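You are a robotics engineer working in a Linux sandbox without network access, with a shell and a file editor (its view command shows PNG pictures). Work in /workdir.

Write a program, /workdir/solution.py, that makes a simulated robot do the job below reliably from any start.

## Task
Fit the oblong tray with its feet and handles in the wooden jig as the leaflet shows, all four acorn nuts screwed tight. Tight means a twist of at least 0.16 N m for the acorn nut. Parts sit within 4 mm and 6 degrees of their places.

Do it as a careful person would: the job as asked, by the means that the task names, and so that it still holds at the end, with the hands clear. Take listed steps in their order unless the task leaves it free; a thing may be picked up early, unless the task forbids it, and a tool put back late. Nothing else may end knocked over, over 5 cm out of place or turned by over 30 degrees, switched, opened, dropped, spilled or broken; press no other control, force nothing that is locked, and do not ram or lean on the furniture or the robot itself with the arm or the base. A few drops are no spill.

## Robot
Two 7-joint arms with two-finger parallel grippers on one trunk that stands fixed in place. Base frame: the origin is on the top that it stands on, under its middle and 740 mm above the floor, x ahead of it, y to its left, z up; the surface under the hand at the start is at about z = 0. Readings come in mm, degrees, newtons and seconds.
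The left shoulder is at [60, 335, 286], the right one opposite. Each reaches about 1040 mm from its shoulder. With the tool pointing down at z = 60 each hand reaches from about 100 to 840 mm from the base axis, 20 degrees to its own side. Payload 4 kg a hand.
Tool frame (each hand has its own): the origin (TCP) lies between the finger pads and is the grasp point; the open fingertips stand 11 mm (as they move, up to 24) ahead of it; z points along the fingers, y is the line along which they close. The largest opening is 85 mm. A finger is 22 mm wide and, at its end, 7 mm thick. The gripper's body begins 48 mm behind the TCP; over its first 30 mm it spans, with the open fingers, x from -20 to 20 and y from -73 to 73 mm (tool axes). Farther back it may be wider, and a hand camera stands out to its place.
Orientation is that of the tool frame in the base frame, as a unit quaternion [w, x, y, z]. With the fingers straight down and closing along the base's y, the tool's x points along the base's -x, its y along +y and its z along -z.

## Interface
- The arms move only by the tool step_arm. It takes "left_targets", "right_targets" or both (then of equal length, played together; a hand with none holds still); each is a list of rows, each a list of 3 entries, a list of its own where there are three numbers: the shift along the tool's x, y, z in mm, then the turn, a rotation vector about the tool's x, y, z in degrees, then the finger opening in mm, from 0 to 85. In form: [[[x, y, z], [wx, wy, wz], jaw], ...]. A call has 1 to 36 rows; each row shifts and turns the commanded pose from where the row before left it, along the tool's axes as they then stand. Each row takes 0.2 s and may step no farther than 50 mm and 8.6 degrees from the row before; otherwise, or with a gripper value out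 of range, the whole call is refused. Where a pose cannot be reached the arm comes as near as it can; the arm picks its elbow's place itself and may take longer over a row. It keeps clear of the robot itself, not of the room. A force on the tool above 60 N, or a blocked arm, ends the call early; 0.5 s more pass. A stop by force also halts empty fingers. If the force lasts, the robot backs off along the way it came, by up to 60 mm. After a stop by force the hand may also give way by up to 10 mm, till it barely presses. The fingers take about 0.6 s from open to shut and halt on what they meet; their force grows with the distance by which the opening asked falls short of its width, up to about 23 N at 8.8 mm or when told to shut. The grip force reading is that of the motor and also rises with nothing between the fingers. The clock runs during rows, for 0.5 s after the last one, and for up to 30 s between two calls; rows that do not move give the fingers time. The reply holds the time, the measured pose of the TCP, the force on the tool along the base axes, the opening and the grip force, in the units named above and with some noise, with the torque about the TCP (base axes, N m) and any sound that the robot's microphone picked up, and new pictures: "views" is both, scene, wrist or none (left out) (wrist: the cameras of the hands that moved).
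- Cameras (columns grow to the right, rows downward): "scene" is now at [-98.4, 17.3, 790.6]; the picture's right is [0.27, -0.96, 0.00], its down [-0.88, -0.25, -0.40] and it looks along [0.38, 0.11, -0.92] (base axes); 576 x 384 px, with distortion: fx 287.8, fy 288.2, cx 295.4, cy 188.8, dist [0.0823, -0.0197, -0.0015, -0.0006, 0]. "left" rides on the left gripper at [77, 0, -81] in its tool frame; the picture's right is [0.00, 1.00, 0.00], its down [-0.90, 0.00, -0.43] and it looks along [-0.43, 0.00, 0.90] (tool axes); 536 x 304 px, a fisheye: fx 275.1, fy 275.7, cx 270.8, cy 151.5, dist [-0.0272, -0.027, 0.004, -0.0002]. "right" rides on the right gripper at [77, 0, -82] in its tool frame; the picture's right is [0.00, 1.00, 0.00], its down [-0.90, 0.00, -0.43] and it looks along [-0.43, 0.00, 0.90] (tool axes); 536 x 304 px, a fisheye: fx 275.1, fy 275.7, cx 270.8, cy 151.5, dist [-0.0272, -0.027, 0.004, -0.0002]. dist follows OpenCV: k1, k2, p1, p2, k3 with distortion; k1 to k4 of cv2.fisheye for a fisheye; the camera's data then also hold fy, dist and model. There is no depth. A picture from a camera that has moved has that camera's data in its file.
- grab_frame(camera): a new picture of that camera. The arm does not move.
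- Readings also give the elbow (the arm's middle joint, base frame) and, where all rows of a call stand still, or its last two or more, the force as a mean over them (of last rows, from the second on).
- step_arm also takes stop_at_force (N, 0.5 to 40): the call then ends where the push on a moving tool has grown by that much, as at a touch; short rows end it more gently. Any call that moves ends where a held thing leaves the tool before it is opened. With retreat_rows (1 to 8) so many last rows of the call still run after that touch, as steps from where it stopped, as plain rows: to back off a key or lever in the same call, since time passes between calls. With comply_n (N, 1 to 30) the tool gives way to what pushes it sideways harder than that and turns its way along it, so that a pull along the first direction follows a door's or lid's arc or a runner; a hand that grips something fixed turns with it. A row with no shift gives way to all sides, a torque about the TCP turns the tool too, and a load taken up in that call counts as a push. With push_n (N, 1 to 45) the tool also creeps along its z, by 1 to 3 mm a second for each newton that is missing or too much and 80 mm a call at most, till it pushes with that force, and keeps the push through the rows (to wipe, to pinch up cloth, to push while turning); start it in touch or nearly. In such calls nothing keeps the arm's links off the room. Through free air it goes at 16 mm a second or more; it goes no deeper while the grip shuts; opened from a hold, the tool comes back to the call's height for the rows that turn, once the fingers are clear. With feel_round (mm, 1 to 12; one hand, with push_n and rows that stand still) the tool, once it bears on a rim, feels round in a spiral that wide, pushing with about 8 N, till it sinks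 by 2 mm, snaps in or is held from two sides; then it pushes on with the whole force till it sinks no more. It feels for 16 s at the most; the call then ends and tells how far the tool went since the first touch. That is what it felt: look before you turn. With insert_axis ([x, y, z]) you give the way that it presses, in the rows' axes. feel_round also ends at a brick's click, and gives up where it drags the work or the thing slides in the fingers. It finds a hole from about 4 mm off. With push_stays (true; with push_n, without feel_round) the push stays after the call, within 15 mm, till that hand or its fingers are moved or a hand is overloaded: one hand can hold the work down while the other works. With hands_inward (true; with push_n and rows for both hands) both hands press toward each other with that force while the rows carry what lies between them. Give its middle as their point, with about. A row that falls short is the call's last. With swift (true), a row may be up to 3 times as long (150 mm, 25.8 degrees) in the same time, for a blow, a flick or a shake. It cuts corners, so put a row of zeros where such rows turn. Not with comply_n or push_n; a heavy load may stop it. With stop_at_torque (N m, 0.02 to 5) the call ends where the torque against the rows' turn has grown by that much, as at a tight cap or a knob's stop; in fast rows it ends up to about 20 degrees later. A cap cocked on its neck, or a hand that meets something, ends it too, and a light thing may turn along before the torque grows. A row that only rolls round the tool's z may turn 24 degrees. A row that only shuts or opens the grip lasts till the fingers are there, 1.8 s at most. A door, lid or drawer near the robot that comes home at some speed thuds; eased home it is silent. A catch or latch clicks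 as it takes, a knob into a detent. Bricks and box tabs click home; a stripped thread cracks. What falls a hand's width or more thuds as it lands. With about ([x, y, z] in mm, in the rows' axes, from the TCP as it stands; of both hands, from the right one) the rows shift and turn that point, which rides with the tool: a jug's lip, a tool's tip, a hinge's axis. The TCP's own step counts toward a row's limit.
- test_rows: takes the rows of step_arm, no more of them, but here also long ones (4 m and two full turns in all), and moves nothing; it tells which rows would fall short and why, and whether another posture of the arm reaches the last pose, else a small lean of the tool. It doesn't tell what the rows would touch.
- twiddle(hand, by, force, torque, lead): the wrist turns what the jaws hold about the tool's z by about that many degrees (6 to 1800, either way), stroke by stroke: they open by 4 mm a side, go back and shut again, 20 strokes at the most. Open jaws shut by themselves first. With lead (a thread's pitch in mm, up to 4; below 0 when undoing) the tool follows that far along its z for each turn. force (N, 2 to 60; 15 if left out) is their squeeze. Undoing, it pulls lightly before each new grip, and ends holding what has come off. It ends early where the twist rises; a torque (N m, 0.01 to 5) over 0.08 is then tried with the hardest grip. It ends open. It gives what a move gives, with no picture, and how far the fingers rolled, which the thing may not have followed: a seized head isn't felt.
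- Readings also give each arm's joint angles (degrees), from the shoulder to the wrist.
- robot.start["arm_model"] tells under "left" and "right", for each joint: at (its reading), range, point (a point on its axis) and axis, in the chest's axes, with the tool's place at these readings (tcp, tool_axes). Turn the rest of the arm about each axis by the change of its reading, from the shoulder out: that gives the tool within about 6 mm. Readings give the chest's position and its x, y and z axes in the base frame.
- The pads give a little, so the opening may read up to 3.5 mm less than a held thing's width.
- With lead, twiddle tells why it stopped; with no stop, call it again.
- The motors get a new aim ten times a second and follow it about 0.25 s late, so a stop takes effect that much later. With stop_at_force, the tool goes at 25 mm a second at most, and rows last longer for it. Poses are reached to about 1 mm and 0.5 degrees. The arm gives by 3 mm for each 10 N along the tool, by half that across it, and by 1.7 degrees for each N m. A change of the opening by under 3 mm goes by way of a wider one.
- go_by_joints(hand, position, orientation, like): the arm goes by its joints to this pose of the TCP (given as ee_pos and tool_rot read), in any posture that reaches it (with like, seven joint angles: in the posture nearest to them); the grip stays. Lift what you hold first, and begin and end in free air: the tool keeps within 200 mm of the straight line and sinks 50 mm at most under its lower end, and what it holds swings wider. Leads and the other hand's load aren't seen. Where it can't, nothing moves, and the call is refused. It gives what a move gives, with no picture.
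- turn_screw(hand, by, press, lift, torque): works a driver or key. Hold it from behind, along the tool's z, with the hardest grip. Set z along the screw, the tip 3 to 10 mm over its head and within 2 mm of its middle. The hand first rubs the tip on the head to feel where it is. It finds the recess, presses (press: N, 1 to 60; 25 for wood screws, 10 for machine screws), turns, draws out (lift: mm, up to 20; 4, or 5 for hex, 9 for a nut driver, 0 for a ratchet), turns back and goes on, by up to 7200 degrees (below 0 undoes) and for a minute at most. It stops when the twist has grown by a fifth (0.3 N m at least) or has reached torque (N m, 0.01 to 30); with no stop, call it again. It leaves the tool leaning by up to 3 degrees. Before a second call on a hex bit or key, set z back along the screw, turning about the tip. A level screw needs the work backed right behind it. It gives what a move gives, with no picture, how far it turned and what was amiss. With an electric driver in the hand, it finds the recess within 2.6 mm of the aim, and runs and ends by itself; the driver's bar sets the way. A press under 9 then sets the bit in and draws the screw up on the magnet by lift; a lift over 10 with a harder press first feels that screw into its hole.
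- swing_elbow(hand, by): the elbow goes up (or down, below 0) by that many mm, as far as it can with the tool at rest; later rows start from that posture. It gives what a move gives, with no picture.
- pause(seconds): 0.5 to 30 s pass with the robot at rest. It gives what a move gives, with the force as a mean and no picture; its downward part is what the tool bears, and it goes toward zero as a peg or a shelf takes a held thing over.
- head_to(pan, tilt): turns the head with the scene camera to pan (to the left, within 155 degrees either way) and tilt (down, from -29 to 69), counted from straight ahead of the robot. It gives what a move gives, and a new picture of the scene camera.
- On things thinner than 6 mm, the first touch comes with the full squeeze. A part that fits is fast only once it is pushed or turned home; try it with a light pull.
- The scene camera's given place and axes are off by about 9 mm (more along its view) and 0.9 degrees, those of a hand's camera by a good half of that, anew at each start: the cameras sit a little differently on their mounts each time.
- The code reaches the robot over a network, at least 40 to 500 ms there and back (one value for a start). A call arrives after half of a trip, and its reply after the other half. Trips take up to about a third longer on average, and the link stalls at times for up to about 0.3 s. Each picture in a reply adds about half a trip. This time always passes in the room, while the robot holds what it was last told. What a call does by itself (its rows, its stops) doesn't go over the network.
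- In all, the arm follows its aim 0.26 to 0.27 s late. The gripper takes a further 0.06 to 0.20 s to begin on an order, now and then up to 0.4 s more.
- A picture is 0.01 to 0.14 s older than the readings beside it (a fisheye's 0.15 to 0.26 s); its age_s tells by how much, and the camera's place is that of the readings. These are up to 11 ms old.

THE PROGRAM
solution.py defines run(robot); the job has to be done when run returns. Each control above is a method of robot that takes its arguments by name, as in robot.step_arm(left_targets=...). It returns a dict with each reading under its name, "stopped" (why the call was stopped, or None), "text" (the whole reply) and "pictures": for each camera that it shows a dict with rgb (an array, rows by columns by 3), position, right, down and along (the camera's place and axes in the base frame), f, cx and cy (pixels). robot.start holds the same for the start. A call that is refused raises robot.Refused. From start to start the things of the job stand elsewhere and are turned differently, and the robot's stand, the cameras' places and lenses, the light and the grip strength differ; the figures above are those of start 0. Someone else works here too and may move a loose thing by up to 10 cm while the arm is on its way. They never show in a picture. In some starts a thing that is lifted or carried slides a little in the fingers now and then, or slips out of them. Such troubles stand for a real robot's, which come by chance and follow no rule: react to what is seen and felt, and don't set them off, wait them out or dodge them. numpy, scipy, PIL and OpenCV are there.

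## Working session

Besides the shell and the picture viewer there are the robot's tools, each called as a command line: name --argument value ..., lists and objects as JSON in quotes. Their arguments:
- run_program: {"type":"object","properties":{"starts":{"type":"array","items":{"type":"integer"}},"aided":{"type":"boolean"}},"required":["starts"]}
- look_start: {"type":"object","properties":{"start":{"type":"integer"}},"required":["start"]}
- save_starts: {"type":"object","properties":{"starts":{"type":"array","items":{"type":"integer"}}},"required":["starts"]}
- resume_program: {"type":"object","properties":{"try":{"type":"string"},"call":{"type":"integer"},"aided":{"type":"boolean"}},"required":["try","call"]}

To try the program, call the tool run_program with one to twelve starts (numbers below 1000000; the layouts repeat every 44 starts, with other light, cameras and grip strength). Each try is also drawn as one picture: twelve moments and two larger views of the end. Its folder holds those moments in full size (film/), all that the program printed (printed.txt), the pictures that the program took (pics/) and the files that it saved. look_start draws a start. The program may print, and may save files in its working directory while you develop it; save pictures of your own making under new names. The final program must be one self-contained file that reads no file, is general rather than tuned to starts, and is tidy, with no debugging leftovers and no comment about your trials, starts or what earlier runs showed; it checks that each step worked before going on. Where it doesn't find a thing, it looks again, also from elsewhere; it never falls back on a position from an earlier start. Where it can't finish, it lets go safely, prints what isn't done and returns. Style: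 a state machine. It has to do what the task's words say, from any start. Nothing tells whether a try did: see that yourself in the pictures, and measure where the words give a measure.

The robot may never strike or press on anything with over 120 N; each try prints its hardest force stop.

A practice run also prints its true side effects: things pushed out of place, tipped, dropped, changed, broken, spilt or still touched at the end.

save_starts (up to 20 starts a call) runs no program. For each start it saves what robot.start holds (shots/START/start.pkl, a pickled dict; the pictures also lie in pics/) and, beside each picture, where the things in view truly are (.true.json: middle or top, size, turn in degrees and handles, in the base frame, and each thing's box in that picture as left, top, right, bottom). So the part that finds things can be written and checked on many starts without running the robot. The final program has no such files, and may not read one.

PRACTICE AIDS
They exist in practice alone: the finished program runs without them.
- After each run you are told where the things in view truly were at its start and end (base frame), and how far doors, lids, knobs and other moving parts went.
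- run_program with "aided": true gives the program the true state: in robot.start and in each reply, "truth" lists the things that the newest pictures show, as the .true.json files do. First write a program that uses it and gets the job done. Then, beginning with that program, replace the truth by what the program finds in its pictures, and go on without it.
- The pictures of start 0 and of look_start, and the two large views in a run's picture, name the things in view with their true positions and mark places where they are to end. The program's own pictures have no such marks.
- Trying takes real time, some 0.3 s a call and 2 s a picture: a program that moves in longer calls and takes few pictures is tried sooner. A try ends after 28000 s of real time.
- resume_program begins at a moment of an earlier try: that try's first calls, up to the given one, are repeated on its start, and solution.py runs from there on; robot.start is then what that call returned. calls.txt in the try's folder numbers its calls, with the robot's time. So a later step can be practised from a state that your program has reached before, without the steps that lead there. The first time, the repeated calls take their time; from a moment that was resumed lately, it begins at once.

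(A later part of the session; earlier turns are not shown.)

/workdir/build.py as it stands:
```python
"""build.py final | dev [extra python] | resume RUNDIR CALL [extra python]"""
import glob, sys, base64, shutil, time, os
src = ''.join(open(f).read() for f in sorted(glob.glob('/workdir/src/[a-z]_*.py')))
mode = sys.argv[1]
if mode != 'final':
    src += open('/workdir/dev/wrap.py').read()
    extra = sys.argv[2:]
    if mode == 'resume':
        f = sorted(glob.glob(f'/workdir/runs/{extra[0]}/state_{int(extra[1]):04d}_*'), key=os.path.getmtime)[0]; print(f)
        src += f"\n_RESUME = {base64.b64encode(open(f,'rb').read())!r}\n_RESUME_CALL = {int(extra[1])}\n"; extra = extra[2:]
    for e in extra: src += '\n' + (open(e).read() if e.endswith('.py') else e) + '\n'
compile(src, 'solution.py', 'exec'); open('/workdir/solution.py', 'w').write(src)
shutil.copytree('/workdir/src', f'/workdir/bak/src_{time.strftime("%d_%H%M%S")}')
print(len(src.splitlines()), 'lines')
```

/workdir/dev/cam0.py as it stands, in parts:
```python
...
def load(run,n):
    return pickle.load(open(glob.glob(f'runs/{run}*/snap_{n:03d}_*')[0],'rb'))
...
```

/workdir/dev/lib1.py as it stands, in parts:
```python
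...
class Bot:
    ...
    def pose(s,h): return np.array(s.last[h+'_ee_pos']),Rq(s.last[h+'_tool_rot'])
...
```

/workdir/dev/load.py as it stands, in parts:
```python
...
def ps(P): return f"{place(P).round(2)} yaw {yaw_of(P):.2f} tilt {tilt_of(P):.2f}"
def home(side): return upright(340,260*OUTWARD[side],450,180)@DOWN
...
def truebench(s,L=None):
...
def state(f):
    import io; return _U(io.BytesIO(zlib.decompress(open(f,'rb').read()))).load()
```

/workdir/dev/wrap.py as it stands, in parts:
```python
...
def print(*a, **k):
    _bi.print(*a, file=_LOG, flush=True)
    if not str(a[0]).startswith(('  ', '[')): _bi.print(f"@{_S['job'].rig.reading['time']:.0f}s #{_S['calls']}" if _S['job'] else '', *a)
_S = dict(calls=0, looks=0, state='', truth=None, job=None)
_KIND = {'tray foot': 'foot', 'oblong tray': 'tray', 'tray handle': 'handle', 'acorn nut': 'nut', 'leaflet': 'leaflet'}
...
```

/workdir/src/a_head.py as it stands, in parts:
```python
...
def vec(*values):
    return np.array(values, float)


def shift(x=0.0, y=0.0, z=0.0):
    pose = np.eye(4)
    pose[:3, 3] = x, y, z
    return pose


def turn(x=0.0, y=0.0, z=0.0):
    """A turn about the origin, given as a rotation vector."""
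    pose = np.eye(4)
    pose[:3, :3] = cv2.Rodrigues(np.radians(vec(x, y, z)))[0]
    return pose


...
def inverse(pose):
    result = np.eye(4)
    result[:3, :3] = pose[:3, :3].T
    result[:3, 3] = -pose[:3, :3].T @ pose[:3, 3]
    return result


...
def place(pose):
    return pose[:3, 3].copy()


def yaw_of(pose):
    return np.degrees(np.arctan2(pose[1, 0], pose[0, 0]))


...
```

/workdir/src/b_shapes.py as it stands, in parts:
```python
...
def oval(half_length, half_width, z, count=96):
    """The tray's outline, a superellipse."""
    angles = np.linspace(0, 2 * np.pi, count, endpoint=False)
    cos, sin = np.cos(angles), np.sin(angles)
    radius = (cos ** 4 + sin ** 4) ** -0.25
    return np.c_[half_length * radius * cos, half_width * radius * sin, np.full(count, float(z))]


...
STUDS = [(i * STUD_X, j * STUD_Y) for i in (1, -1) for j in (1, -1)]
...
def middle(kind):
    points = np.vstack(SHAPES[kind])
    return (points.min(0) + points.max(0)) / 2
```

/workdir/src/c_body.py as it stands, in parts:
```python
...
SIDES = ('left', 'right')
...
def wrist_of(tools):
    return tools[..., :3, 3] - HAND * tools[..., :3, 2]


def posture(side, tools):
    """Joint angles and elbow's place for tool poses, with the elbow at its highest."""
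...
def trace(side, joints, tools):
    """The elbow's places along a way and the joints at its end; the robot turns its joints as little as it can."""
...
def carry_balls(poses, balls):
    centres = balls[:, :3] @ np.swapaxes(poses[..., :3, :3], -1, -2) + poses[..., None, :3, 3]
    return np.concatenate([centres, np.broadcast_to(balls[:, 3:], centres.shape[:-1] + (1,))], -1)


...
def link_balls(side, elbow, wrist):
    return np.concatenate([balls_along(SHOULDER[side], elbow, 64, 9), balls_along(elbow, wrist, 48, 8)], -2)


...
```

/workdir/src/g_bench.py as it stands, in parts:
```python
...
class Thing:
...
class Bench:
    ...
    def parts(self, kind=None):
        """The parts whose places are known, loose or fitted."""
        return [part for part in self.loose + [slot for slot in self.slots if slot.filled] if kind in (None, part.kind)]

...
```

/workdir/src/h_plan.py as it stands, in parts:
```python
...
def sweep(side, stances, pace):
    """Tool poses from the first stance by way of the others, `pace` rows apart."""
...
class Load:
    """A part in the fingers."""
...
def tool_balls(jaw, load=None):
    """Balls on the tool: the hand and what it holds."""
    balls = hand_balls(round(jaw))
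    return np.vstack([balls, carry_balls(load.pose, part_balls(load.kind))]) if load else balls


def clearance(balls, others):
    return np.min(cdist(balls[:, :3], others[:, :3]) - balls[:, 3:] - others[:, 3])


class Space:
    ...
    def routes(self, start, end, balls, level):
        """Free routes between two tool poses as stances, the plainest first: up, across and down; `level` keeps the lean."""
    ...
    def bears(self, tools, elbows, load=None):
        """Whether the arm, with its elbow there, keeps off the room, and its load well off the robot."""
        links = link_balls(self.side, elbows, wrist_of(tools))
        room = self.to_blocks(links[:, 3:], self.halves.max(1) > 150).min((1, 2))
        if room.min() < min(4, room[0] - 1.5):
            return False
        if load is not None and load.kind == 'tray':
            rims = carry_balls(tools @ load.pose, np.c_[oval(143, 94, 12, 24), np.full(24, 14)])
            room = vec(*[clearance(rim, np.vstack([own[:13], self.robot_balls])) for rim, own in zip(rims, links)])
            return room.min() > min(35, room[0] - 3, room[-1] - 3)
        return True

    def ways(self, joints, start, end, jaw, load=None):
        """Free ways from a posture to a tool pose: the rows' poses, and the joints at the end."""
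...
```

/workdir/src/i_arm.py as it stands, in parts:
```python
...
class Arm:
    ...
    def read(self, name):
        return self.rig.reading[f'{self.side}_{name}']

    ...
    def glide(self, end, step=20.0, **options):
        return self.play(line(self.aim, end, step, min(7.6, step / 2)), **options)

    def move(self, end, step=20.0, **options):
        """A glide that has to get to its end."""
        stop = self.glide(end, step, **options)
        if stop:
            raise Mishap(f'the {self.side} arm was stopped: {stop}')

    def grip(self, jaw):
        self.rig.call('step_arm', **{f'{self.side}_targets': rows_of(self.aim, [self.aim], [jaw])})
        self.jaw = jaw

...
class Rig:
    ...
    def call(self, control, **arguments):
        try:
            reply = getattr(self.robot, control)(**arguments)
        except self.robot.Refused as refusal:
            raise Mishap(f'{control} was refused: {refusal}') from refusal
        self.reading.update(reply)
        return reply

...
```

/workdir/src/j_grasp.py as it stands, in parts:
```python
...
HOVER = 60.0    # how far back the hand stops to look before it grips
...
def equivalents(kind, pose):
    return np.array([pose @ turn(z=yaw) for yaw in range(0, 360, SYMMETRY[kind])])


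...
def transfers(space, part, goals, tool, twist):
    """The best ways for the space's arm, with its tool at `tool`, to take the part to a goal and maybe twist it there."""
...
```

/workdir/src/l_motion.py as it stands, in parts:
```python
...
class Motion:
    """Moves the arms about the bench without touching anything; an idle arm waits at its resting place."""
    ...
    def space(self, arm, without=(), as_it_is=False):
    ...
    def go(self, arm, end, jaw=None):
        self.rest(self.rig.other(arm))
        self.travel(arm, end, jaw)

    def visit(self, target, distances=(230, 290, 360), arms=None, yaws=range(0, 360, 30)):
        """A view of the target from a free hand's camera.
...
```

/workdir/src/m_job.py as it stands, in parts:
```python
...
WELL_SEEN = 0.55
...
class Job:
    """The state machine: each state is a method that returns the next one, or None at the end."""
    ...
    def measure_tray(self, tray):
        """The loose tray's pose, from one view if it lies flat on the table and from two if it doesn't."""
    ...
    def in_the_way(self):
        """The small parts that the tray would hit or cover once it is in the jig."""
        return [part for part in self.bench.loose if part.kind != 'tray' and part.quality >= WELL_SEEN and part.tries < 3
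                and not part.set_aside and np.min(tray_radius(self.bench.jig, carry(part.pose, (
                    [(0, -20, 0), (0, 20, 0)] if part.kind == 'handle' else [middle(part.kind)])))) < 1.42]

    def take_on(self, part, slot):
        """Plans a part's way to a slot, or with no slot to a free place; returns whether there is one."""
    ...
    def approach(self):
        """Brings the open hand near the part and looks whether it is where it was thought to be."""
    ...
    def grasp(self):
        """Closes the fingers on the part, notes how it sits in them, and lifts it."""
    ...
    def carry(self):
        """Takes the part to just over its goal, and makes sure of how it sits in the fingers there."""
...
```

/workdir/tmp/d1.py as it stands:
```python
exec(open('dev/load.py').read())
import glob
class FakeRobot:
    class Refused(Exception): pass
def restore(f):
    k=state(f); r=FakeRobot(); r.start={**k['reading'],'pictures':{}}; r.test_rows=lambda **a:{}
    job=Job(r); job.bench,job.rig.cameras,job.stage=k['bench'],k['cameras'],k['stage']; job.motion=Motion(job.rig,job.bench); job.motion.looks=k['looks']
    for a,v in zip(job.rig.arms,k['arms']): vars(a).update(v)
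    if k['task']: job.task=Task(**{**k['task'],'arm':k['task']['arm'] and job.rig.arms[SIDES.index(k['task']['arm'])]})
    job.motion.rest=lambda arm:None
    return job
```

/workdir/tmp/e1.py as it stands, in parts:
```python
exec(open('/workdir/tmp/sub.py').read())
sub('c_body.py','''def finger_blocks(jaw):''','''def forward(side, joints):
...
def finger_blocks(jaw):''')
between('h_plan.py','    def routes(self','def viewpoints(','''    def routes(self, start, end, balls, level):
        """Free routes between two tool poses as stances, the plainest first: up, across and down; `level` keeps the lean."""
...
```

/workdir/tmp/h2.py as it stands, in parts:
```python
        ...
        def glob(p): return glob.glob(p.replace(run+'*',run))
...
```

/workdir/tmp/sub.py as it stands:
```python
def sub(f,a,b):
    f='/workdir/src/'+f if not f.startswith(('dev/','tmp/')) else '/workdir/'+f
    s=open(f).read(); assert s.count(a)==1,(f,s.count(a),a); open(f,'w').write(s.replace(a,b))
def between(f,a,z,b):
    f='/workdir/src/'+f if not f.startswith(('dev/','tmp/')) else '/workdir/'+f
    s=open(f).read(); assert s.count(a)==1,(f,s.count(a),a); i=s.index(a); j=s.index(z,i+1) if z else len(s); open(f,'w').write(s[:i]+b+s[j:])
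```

```bash
cd /workdir; cat > tmp/p2.py <<'E'
exec(open('tmp/d1.py').read())
import os,time
D='runs/027_start10'
for f in sorted(glob.glob(D+'/state_*_approach*')):
    k=state(f)
    if k['task']['part'].kind!='tray': continue
    job=restore(f); job.rig.robot.swing_elbow=lambda **a:{}; part=job.task.part; slot=job.bench.slots[4]
    print(ps(part.pose), ps(slot.pose), job.task.transfer.side, ps(job.task.transfer.goal))
    for arm in job.rig.arms:
        sp=job.motion.space(arm,[part]); T=transfers(sp,part,equivalents('tray',slot.pose),arm.aim,False); print(arm.side,len(T))
        for t in T[:10]:
            pick,put=part.pose@t.grasp,t.goal@t.grasp; L=Load('tray',inverse(t.grasp),3)
            there=list(itertools.islice(job.motion.space(arm).ways(arm.joints,arm.aim,pick@shift(z=-HOVER),14),1))
            R=list(itertools.islice(sp.routes(shift(z=12)@pick,shift(z=25)@put,tool_balls(3,L),True),8))
            out=[]
            for r in R:
                way=np.array([shift(z=12)@pick,*sweep(arm.side,r,0.5)[1:-1],shift(z=25)@put]); el,fin=trace(arm.side,there[0][1] if there else posture(arm.side,pick)[0],way)
                links=link_balls(arm.side,el,wrist_of(way)); rims=carry_balls(way@L.pose,np.c_[oval(143,94,12,24),np.full(24,14)])
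                room=vec(*[clearance(rim,np.vstack([own[:13],sp.robot_balls])) for rim,own in zip(rims,links)]); out.append((round(room[0]),round(room.min()),round(room[-1])))
            print(f'  {t.cost:.1f} there {len(there)} routes {len(R)}',out, yaw_of(t.goal).round())
    break
E
python3 tmp/p2.py; grep -n "plan tray" runs/027_start10/log.txt
```

```text
[204.76 -97.22   0.  ] yaw 100.59 tilt 0.00 [449.88  30.87  43.  ] yaw -0.01 tilt 0.00 left [449.88  30.87  43.  ] yaw 179.99 tilt 0.00
left 36
  0.5 there 1 routes 7 [(35, 12, 212), (35, 12, 212), (35, 10, 212), (35, 10, 212), (35, 10, 212), (35, 5, 212), (35, 10, 212)] 180.0
  0.7 there 1 routes 4 [(35, 12, 212), (35, 10, 212), (35, 10, 212), (35, 10, 212)] 180.0
  0.8 there 1 routes 7 [(35, 12, 212), (35, 12, 212), (35, 10, 212), (35, 10, 212), (35, 10, 212), (35, 5, 212), (35, 10, 212)] 180.0
  1.1 there 1 routes 7 [(35, 12, 212), (35, 8, 212), (35, 10, 212), (35, 10, 212), (35, 10, 212), (35, 4, 212), (35, 10, 212)] 180.0
  1.1 there 1 routes 4 [(35, 12, 212), (35, 10, 212), (35, 10, 212), (35, 10, 212)] 180.0
  1.3 there 1 routes 4 [(35, 12, 212), (35, 10, 212), (35, 10, 212), (35, 10, 212)] 180.0
  1.4 there 1 routes 7 [(35, 12, 212), (35, 8, 212), (35, 10, 212), (35, 10, 212), (35, 10, 212), (35, 4, 212), (35, 10, 212)] 180.0
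  1.5 there 1 routes 7 [(35, 12, 212), (35, 12, 212), (35, 10, 212), (35, 10, 212), (35, 10, 212), (35, 10, 212), (35, 10, 212)] 180.0
  1.5 there 1 routes 4 [(35, 12, 212), (35, 10, 212), (35, 10, 212), (35, 10, 212)] 180.0
  1.5 there 1 routes 4 [(35, 12, 212), (35, 10, 212), (35, 10, 212), (35, 10, 212)] 180.0
right 37
  0.8 there 1 routes 5 [(35, 12, 212), (35, 12, 212), (35, 10, 212), (35, 10, 212), (35, 10, 212)] -0.0
  0.9 there 1 routes 6 [(35, 12, 212), (35, 12, 212), (35, 10, 212), (35, 10, 212), (35, 10, 212), (35, 10, 212)] -0.0
  1.4 there 1 routes 5 [(35, 12, 212), (35, 10, 212), (35, 10, 212), (35, 10, 212), (35, 10, 212)] -0.0
  1.4 there 1 routes 5 [(35, 12, 212), (35, 12, 212), (35, 10, 212), (35, 10, 212), (35, 10, 212)] -0.0
  1.4 there 1 routes 6 [(35, 12, 212), (35, 10, 212), (35, 10, 212), (35, 10, 212), (35, 10, 212), (35, 10, 212)] -0.0
  1.4 there 1 routes 6 [(35, 12, 212), (35, 12, 212), (35, 10, 212), (35, 10, 212), (35, 10, 212), (35, 10, 212)] -0.0
  1.5 there 1 routes 6 [(35, 12, 212), (35, 12, 212), (35, 10, 212), (35, 10, 212), (35, 10, 212), (35, 10, 212)] -0.0
  1.5 there 1 routes 6 [(35, 12, 212), (35, 12, 212), (35, 10, 212), (35, 10, 212), (35, 10, 212), (35, 10, 212)] -0.0
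  1.6 there 1 routes 5 [(35, 12, 212), (35, 12, 212), (35, 10, 212), (35, 10, 212), (35, 10, 212)] -0.0
  1.7 there 1 routes 5 [(35, 12, 212), (35, 12, 212), (35, 10, 212), (35, 10, 212), (35, 10, 212)] -0.0
112:      plan tray (204.8 -97.2 0.0 y100.6 t0.0) q1.00 -> tray: left cost 0.2 skew 0.0 goal (449.9 30.9 43.0 y180.0 t0.0)
```

```bash
cd /workdir; python3 - <<'E'
exec(open('/workdir/tmp/sub.py').read())
sub('h_plan.py',"clearance(rim, np.vstack([own[:13], self.robot_balls])) for rim, own","clearance(rim, own[:13]) for rim, own")
sub('h_plan.py',"keeps off the room, and its load well off the robot.","keeps off the room, and well off a tray that it carries.")
E
cat > tmp/p3.py <<'E'
exec(open('tmp/d1.py').read())
import os,time,sys
L=pickle.load(open('/workdir/dev/layouts.pkl','rb'))
def fakejob(s):
    b=truebench(s,L); r=FakeRobot(); rd={'time':0}
    for side in SIDES:
        T=home(side); j,e=posture(side,T); q=Rotation.from_matrix(T[:3,:3]).as_quat()
        rd.update({f'{side}_ee_pos':place(T),f'{side}_tool_rot':[q[3],*q[:3]],f'{side}_gripper_width':40,f'{side}_joint angles':j,f'{side}_elbow':e})
    r.start={**rd,'pictures':{}}; r.test_rows=lambda **a:{}; r.swing_elbow=lambda **a:{}
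    job=Job(r); job.bench=b; job.motion=Motion(job.rig,b); job.motion.rest=lambda arm:None
    for p in b.loose: p.quality=1
    return job
if __name__=='__main__' and len(sys.argv)>1:
  for s in range(30):
    job=fakejob(s); b=job.bench; b.loose=[p for p in b.loose if p.kind!='foot']
    for sl in b.slots[:4]: sl.filled=True
    way=job.in_the_way(); b.loose=[p for p in b.loose if p not in way]
    part=b.parts('tray')[0]; slot=b.slots[4]; t0=time.time()
    ok=job.take_on(part,slot); o=f"{s} inway {len(way)} {ok} {time.time()-t0:.1f}s tray {place(part.pose)[:2].round()} jig {place(b.jig)[:2].round()} "
    if ok:
        t=job.task.transfer; arm=job.task.arm
        pick=part.pose@t.grasp; Ld=Load('tray',inverse(t.grasp),3); j=posture(arm.side,pick)[0]
        way,_=next(job.motion.space(arm,[part]).ways(j,shift(z=12)@pick,shift(z=25)@t.goal@t.grasp,3,Ld),([],0))
        o+=f"{arm.side} cost {t.cost:.1f} skew {t.skew:.1f} rows {len(way)} top {max([(w@Ld.pose)[2,3] for w in way],default=0):.0f} yaw {yaw_of(part.pose):.0f}->{yaw_of(t.goal):.0f}"
    else:
        ok=job.take_on(part,None); o+=f"aside {ok} {ok and ps(job.task.transfer.goal)}"
    print(o,flush=True)
E
python3 tmp/p3.py all
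```

```text
0 inway 0 True 0.3s tray [326. 377.] jig [382.  50.] left cost 0.8 skew 0.2 rows 22 top 69 yaw 25->90
1 inway 2 True 0.1s tray [896. 149.] jig [602.  17.] left cost 1.0 skew 0.2 rows 18 top 69 yaw 19->1
2 inway 1 True 0.1s tray [385. 423.] jig [372.  52.] left cost 0.9 skew 0.2 rows 27 top 69 yaw -41->-92
3 inway 2 True 0.1s tray [334. 384.] jig [331.  51.] left cost 0.7 skew 0.0 rows 24 top 69 yaw -50->-91
4 inway 2 True 0.1s tray [813. 128.] jig [552. -29.] left cost 0.5 skew 0.0 rows 16 top 69 yaw -142->-180
5 inway 0 True 0.1s tray [861. 153.] jig [542. -27.] left cost 0.8 skew 0.0 rows 20 top 69 yaw 22->-2
6 inway 3 True 0.2s tray [389. 469.] jig [375. 202.] left cost 0.9 skew 0.0 rows 33 top 69 yaw -162->89
7 inway 2 True 0.1s tray [937. 143.] jig [599.  17.] left cost 2.8 skew 1.4 rows 20 top 69 yaw -42->1
8 inway 0 True 0.1s tray [873.  14.] jig [594.  22.] left cost 2.1 skew 1.2 rows 23 top 69 yaw 69->-0
9 inway 2 True 0.2s tray [400. 376.] jig [382.  -0.] left cost 0.7 skew 0.2 rows 24 top 114 yaw -32->-90
10 inway 0 True 0.3s tray [205. -97.] jig [460.  30.] left cost 0.6 skew 0.0 rows 25 top 69 yaw -79->-0
11 inway 1 True 0.1s tray [895.   3.] jig [551. -26.] left cost 1.2 skew 0.2 rows 21 top 69 yaw -117->180
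12 inway 2 True 0.2s tray [327. 312.] jig [329.   2.] left cost 0.6 skew 0.0 rows 20 top 69 yaw 93->90
13 inway 1 True 0.1s tray [864.  69.] jig [601.  23.] left cost 1.4 skew 0.6 rows 22 top 69 yaw -112->180
14 inway 1 True 0.2s tray [397. 376.] jig [324.   2.] left cost 0.7 skew 0.0 rows 30 top 114 yaw -104->-91
15 inway 1 True 0.1s tray [787.  11.] jig [444. -29.] right cost 1.6 skew 0.6 rows 22 top 69 yaw 113->180
16 inway 0 True 0.3s tray [346. 424.] jig [377. 103.] left cost 1.6 skew 0.2 rows 60 top 179 yaw 81->-91
17 inway 1 True 0.2s tray [288. 229.] jig [277. -47.] left cost 1.5 skew 0.2 rows 32 top 69 yaw -168->89
18 inway 1 True 0.2s tray [359. 434.] jig [330. 150.] left cost 0.8 skew 0.0 rows 28 top 69 yaw -1->-90
19 inway 2 True 0.2s tray [305. 351.] jig [385.  48.] left cost 0.9 skew 0.2 rows 30 top 69 yaw 9->-90
20 inway 2 True 0.1s tray [914. -70.] jig [554. -24.] left cost 3.2 skew 1.4 rows 22 top 69 yaw -178->179
21 inway 3 True 0.1s tray [938.  37.] jig [541. -31.] left cost 3.1 skew 1.4 rows 24 top 69 yaw 3->0
22 inway 0 True 0.2s tray [292. 363.] jig [283.  54.] left cost 0.7 skew 0.0 rows 26 top 114 yaw -63->-90
23 inway 2 True 0.1s tray [877.  19.] jig [549. -29.] left cost 1.1 skew 0.2 rows 20 top 69 yaw -121->179
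24 inway 3 True 0.2s tray [382. 388.] jig [378.  55.] left cost 0.7 skew 0.0 rows 28 top 69 yaw 179->90
25 inway 2 True 0.1s tray [895. 166.] jig [592.  24.] left cost 0.5 skew 0.0 rows 17 top 69 yaw 40->-1
26 inway 2 True 0.2s tray [386. 373.] jig [382.  48.] left cost 0.7 skew 0.0 rows 25 top 69 yaw 167->90
27 inway 1 True 0.1s tray [366. 451.] jig [333. 152.] left cost 0.6 skew 0.0 rows 20 top 69 yaw -82->-89
28 inway 0 True 0.1s tray [380. 321.] jig [380.  -2.] left cost 0.8 skew 0.2 rows 20 top 69 yaw 91->90
29 inway 0 True 0.1s tray [890.  82.] jig [592.  17.] left cost 2.2 skew 0.0 rows 69 top 69 yaw -64->180
```

```bash
cd /workdir; for d in runs/026_start* runs/027_start*; do echo "== $d"; grep -v "^ \|^\[" $d/log.txt | cut -c1-150 | head -14; done
```

```text
== runs/026_start0
the handle has slid in the fingers
the handle has slid in the fingers
the handle has slid in the fingers
the nut 2 is not tight yet
the nut 2 is not tight yet
the nut 2 is not tight yet
the nut 2 is not tight yet
the nut 2 is not tight yet
the nut 2 is not tight yet
the nut 2 is not tight yet
not done: nut 2, nut 3, nut 4
END 1290s calls 775 looks 81 cpu 35 mishaps 10
== runs/026_start1
the nut has slid in the fingers
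the nut has slid in the fingers
the nut has slid in the fingers
the nut has slid in the fingers
no nut within reach is to be found
not done: nut 4
END 1384s calls 708 looks 111 cpu 61 mishaps 4
== runs/026_start2
the nut 2 is not tight yet
the nut 2 is not tight yet
the nut 2 is not tight yet
the nut 2 is not tight yet
the nut 2 is not tight yet
the nut 2 is not tight yet
the nut 2 is not tight yet
not done: nut 2, nut 3, nut 4
END 1428s calls 703 looks 66 cpu 30 mishaps 7
== runs/026_start3
the nut has slid in the fingers
the nut has slid in the fingers
the nut has slid in the fingers
the nut has slid in the fingers
the nut has slid in the fingers
the left arm finds no way to [ 402. -166.   58.]
the left arm finds no way to [ 402. -166.   58.]
the left arm finds no way to [ 402. -166.   58.]
the nut has slid in the fingers
the left arm finds no way to [ 402. -167.   58.]
the left arm finds no way to [ 402. -167.   58.]
the left arm finds no way to [ 402. -167.   58.]
the nut has slid in the fingers
the left arm finds no way to [ 401. -167.   57.]
== runs/026_start4
the nut 1 is not tight yet
step_arm was refused: row 1 steps farther than a row can; nothing moved
no nut within reach is to be found
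not done: nut 4
END 1333s calls 666 looks 94 cpu 44 mishaps 2
== runs/026_start5
no foot within reach is to be found
not done: foot 4, tray, handle 1, handle 2, nut 1, nut 2, nut 3, nut 4
END 516s calls 320 looks 62 cpu 35 mishaps 0
== runs/027_start0
the tray has slipped out of the fingers
the fingers have missed the tray
the nut 1 does not go in
the nut 1 does not go in
the nut 1 does not get tight
the nut 1 does not get tight
the nut 1 does not get tight
not done: nut 1, nut 2, nut 3, nut 4
END 1674s calls 730 looks 86 cpu 45 mishaps 7
== runs/027_start1
the tray is fitted and its four nuts are tight
END 1262s calls 535 looks 76 cpu 46 mishaps 0
== runs/027_start10
the foot has slid in the fingers
the nut 2 does not go in
the tray is fitted and its four nuts are tight
END 1358s calls 616 looks 88 cpu 45 mishaps 2
== runs/027_start11
the tray is fitted and its four nuts are tight
END 1221s calls 525 looks 73 cpu 42 mishaps 0
== runs/027_start2
no foot within reach is to be found
not done: foot 4, tray, handle 1, handle 2, nut 1, nut 2, nut 3, nut 4
END 1235s calls 624 looks 116 cpu 62 mishaps 0
== runs/027_start3
the tray is fitted and its four nuts are tight
END 1230s calls 588 looks 81 cpu 44 mishaps 0
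== runs/027_start4
the tray is fitted and its four nuts are tight
END 1261s calls 530 looks 76 cpu 41 mishaps 0
== runs/027_start5
the foot has slipped out of the fingers
the foot has slipped out of the fingers
the foot has slid in the fingers
the foot 3 does not go in
the foot 3 does not go in
the foot 3 does not go in
not done: foot 3, foot 4, tray, handle 1, handle 2, nut 1, nut 2, nut 3, nut 4
END 474s calls 338 looks 63 cpu 26 mishaps 6
== runs/027_start6
the foot has slid in the fingers
the tray is fitted and its four nuts are tight
END 1388s calls 653 looks 88 cpu 44 mishaps 1
== runs/027_start7
the foot has slipped out of the fingers
the foot 2 does not go in
the foot has slipped out of the fingers
the foot 4 does not go in
the foot has slipped out of the fingers
the right arm was stopped on its way: stopped in row 18 (right hand): the arm was blocked (upper arm on something outside); the commanded pose is now 
the tray is fitted and its four nuts are tight
END 1469s calls 728 looks 101 cpu 50 mishaps 6
== runs/027_start8
the foot has slid in the fingers
the fingers have met something beside the handle
the handle 1 does not go in
the tray is fitted and its four nuts are tight
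END 1575s calls 687 looks 96 cpu 41 mishaps 3
== runs/027_start9
the tray has slipped out of the fingers
the left arm was stopped on its way: stopped in row 26 (left hand): the arm was blocked; the commanded pose is now the measured one
the tray is fitted and its four nuts are tight
END 1275s calls 598 looks 85 cpu 53 mishaps 2
```

```bash
cd /workdir; cat > dev/x_drop.py <<'E'
# data collection: drop parts at random places, take four views of each
_RNG = None
def _collect(self):
    global _RNG
    b = self.bench; _RNG = np.random.default_rng(int(abs(b.jig[0, 3]) * 1000) % 9973)
    parts = [p for p in b.loose if p.kind != 'tray' and p.quality >= WELL_SEEN]; parts.sort(key=lambda p: _RNG.random() - 0.5 * (p.kind == 'foot'))
    tray = b.parts('tray')[0]
    try: self.measure_tray(tray)
    except Mishap as m: print('no tray', m)
    for part in parts:
        try:
            if not self.take_on(part, None): continue
            if self.approach() != self.grasp: continue
            self.grasp(); arm = self.task.arm; kind = arm.load.kind
            for _ in range(12):
                u = _RNG.random()
                if u < 0.3: p = carry(b.jig, (*(vec(*STUDS[_RNG.integers(4)]) + _RNG.normal(0, 9, 2)), 0))
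                elif u < 0.55: p = carry(b.jig, (_RNG.uniform(-145, 145), _RNG.choice([-1, 1]) * _RNG.uniform(60, 92), 0))
                elif u < 0.85: p = carry(tray.pose, (_RNG.uniform(-140, 140), _RNG.uniform(-90, 90), 0))
                else: p = place(self.task.transfer.goal)
                if min(np.linalg.norm(p[:2] - o.pose[:2, 3]) for o in b.loose if o.kind != 'tray') < 55: continue
                pose = arm.tool @ arm.load.pose; pose[:3, 3] = *p[:2], 72
                try: self.motion.go(arm, pose @ turn(*_RNG.normal(0, 7, 3)) @ inverse(arm.load.pose)); break
                except NoWay: pass
            arm.grip(arm.width + 20); arm.load = None; self.rig.call('pause', seconds=2.0); arm.move(shift(z=40) @ arm.aim)
            p = place(arm.tool) * (1, 1, 0) + (0, 0, 20)
            self.motion.visit(p, (290, 360))
            T = [t for t in _S['truth'] if _KIND.get(t['name']) == kind and all(np.linalg.norm(carry(o.pose, middle(o.kind)) - t['centre']) > 8 for o in b.loose)]
            t = min(T, key=lambda t: np.linalg.norm(p - t['centre'])); c = vec(*t['centre'])
            views = [self.motion.visit(c + _RNG.normal(0, 5, 3), (200, 250, 300)) for _ in range(4)]
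            t = min([t for t in _S['truth'] if _KIND.get(t['name']) == kind], key=lambda t: np.linalg.norm(c - t['centre']))
            print('DROP', kind, [v.number for v in views], 'from', p.round(), t)
            b.loose.append(Thing(kind, shift(*(vec(*t['centre']) - middle(kind))), 1.0))
        except Mishap as m:
            print('mishap', m)
            for a in self.rig.arms:
                if a.load and not a.holding: a.load = None
                if a.load: a.grip(50); a.load = None
                a.glide(shift(z=50) @ a.aim)
        except Exception: print('CRASH', _tb.format_exc())
    return None
Job.choose = _collect
E
python3 build.py dev dev/x_drop.py
```

```text
2214 lines
```

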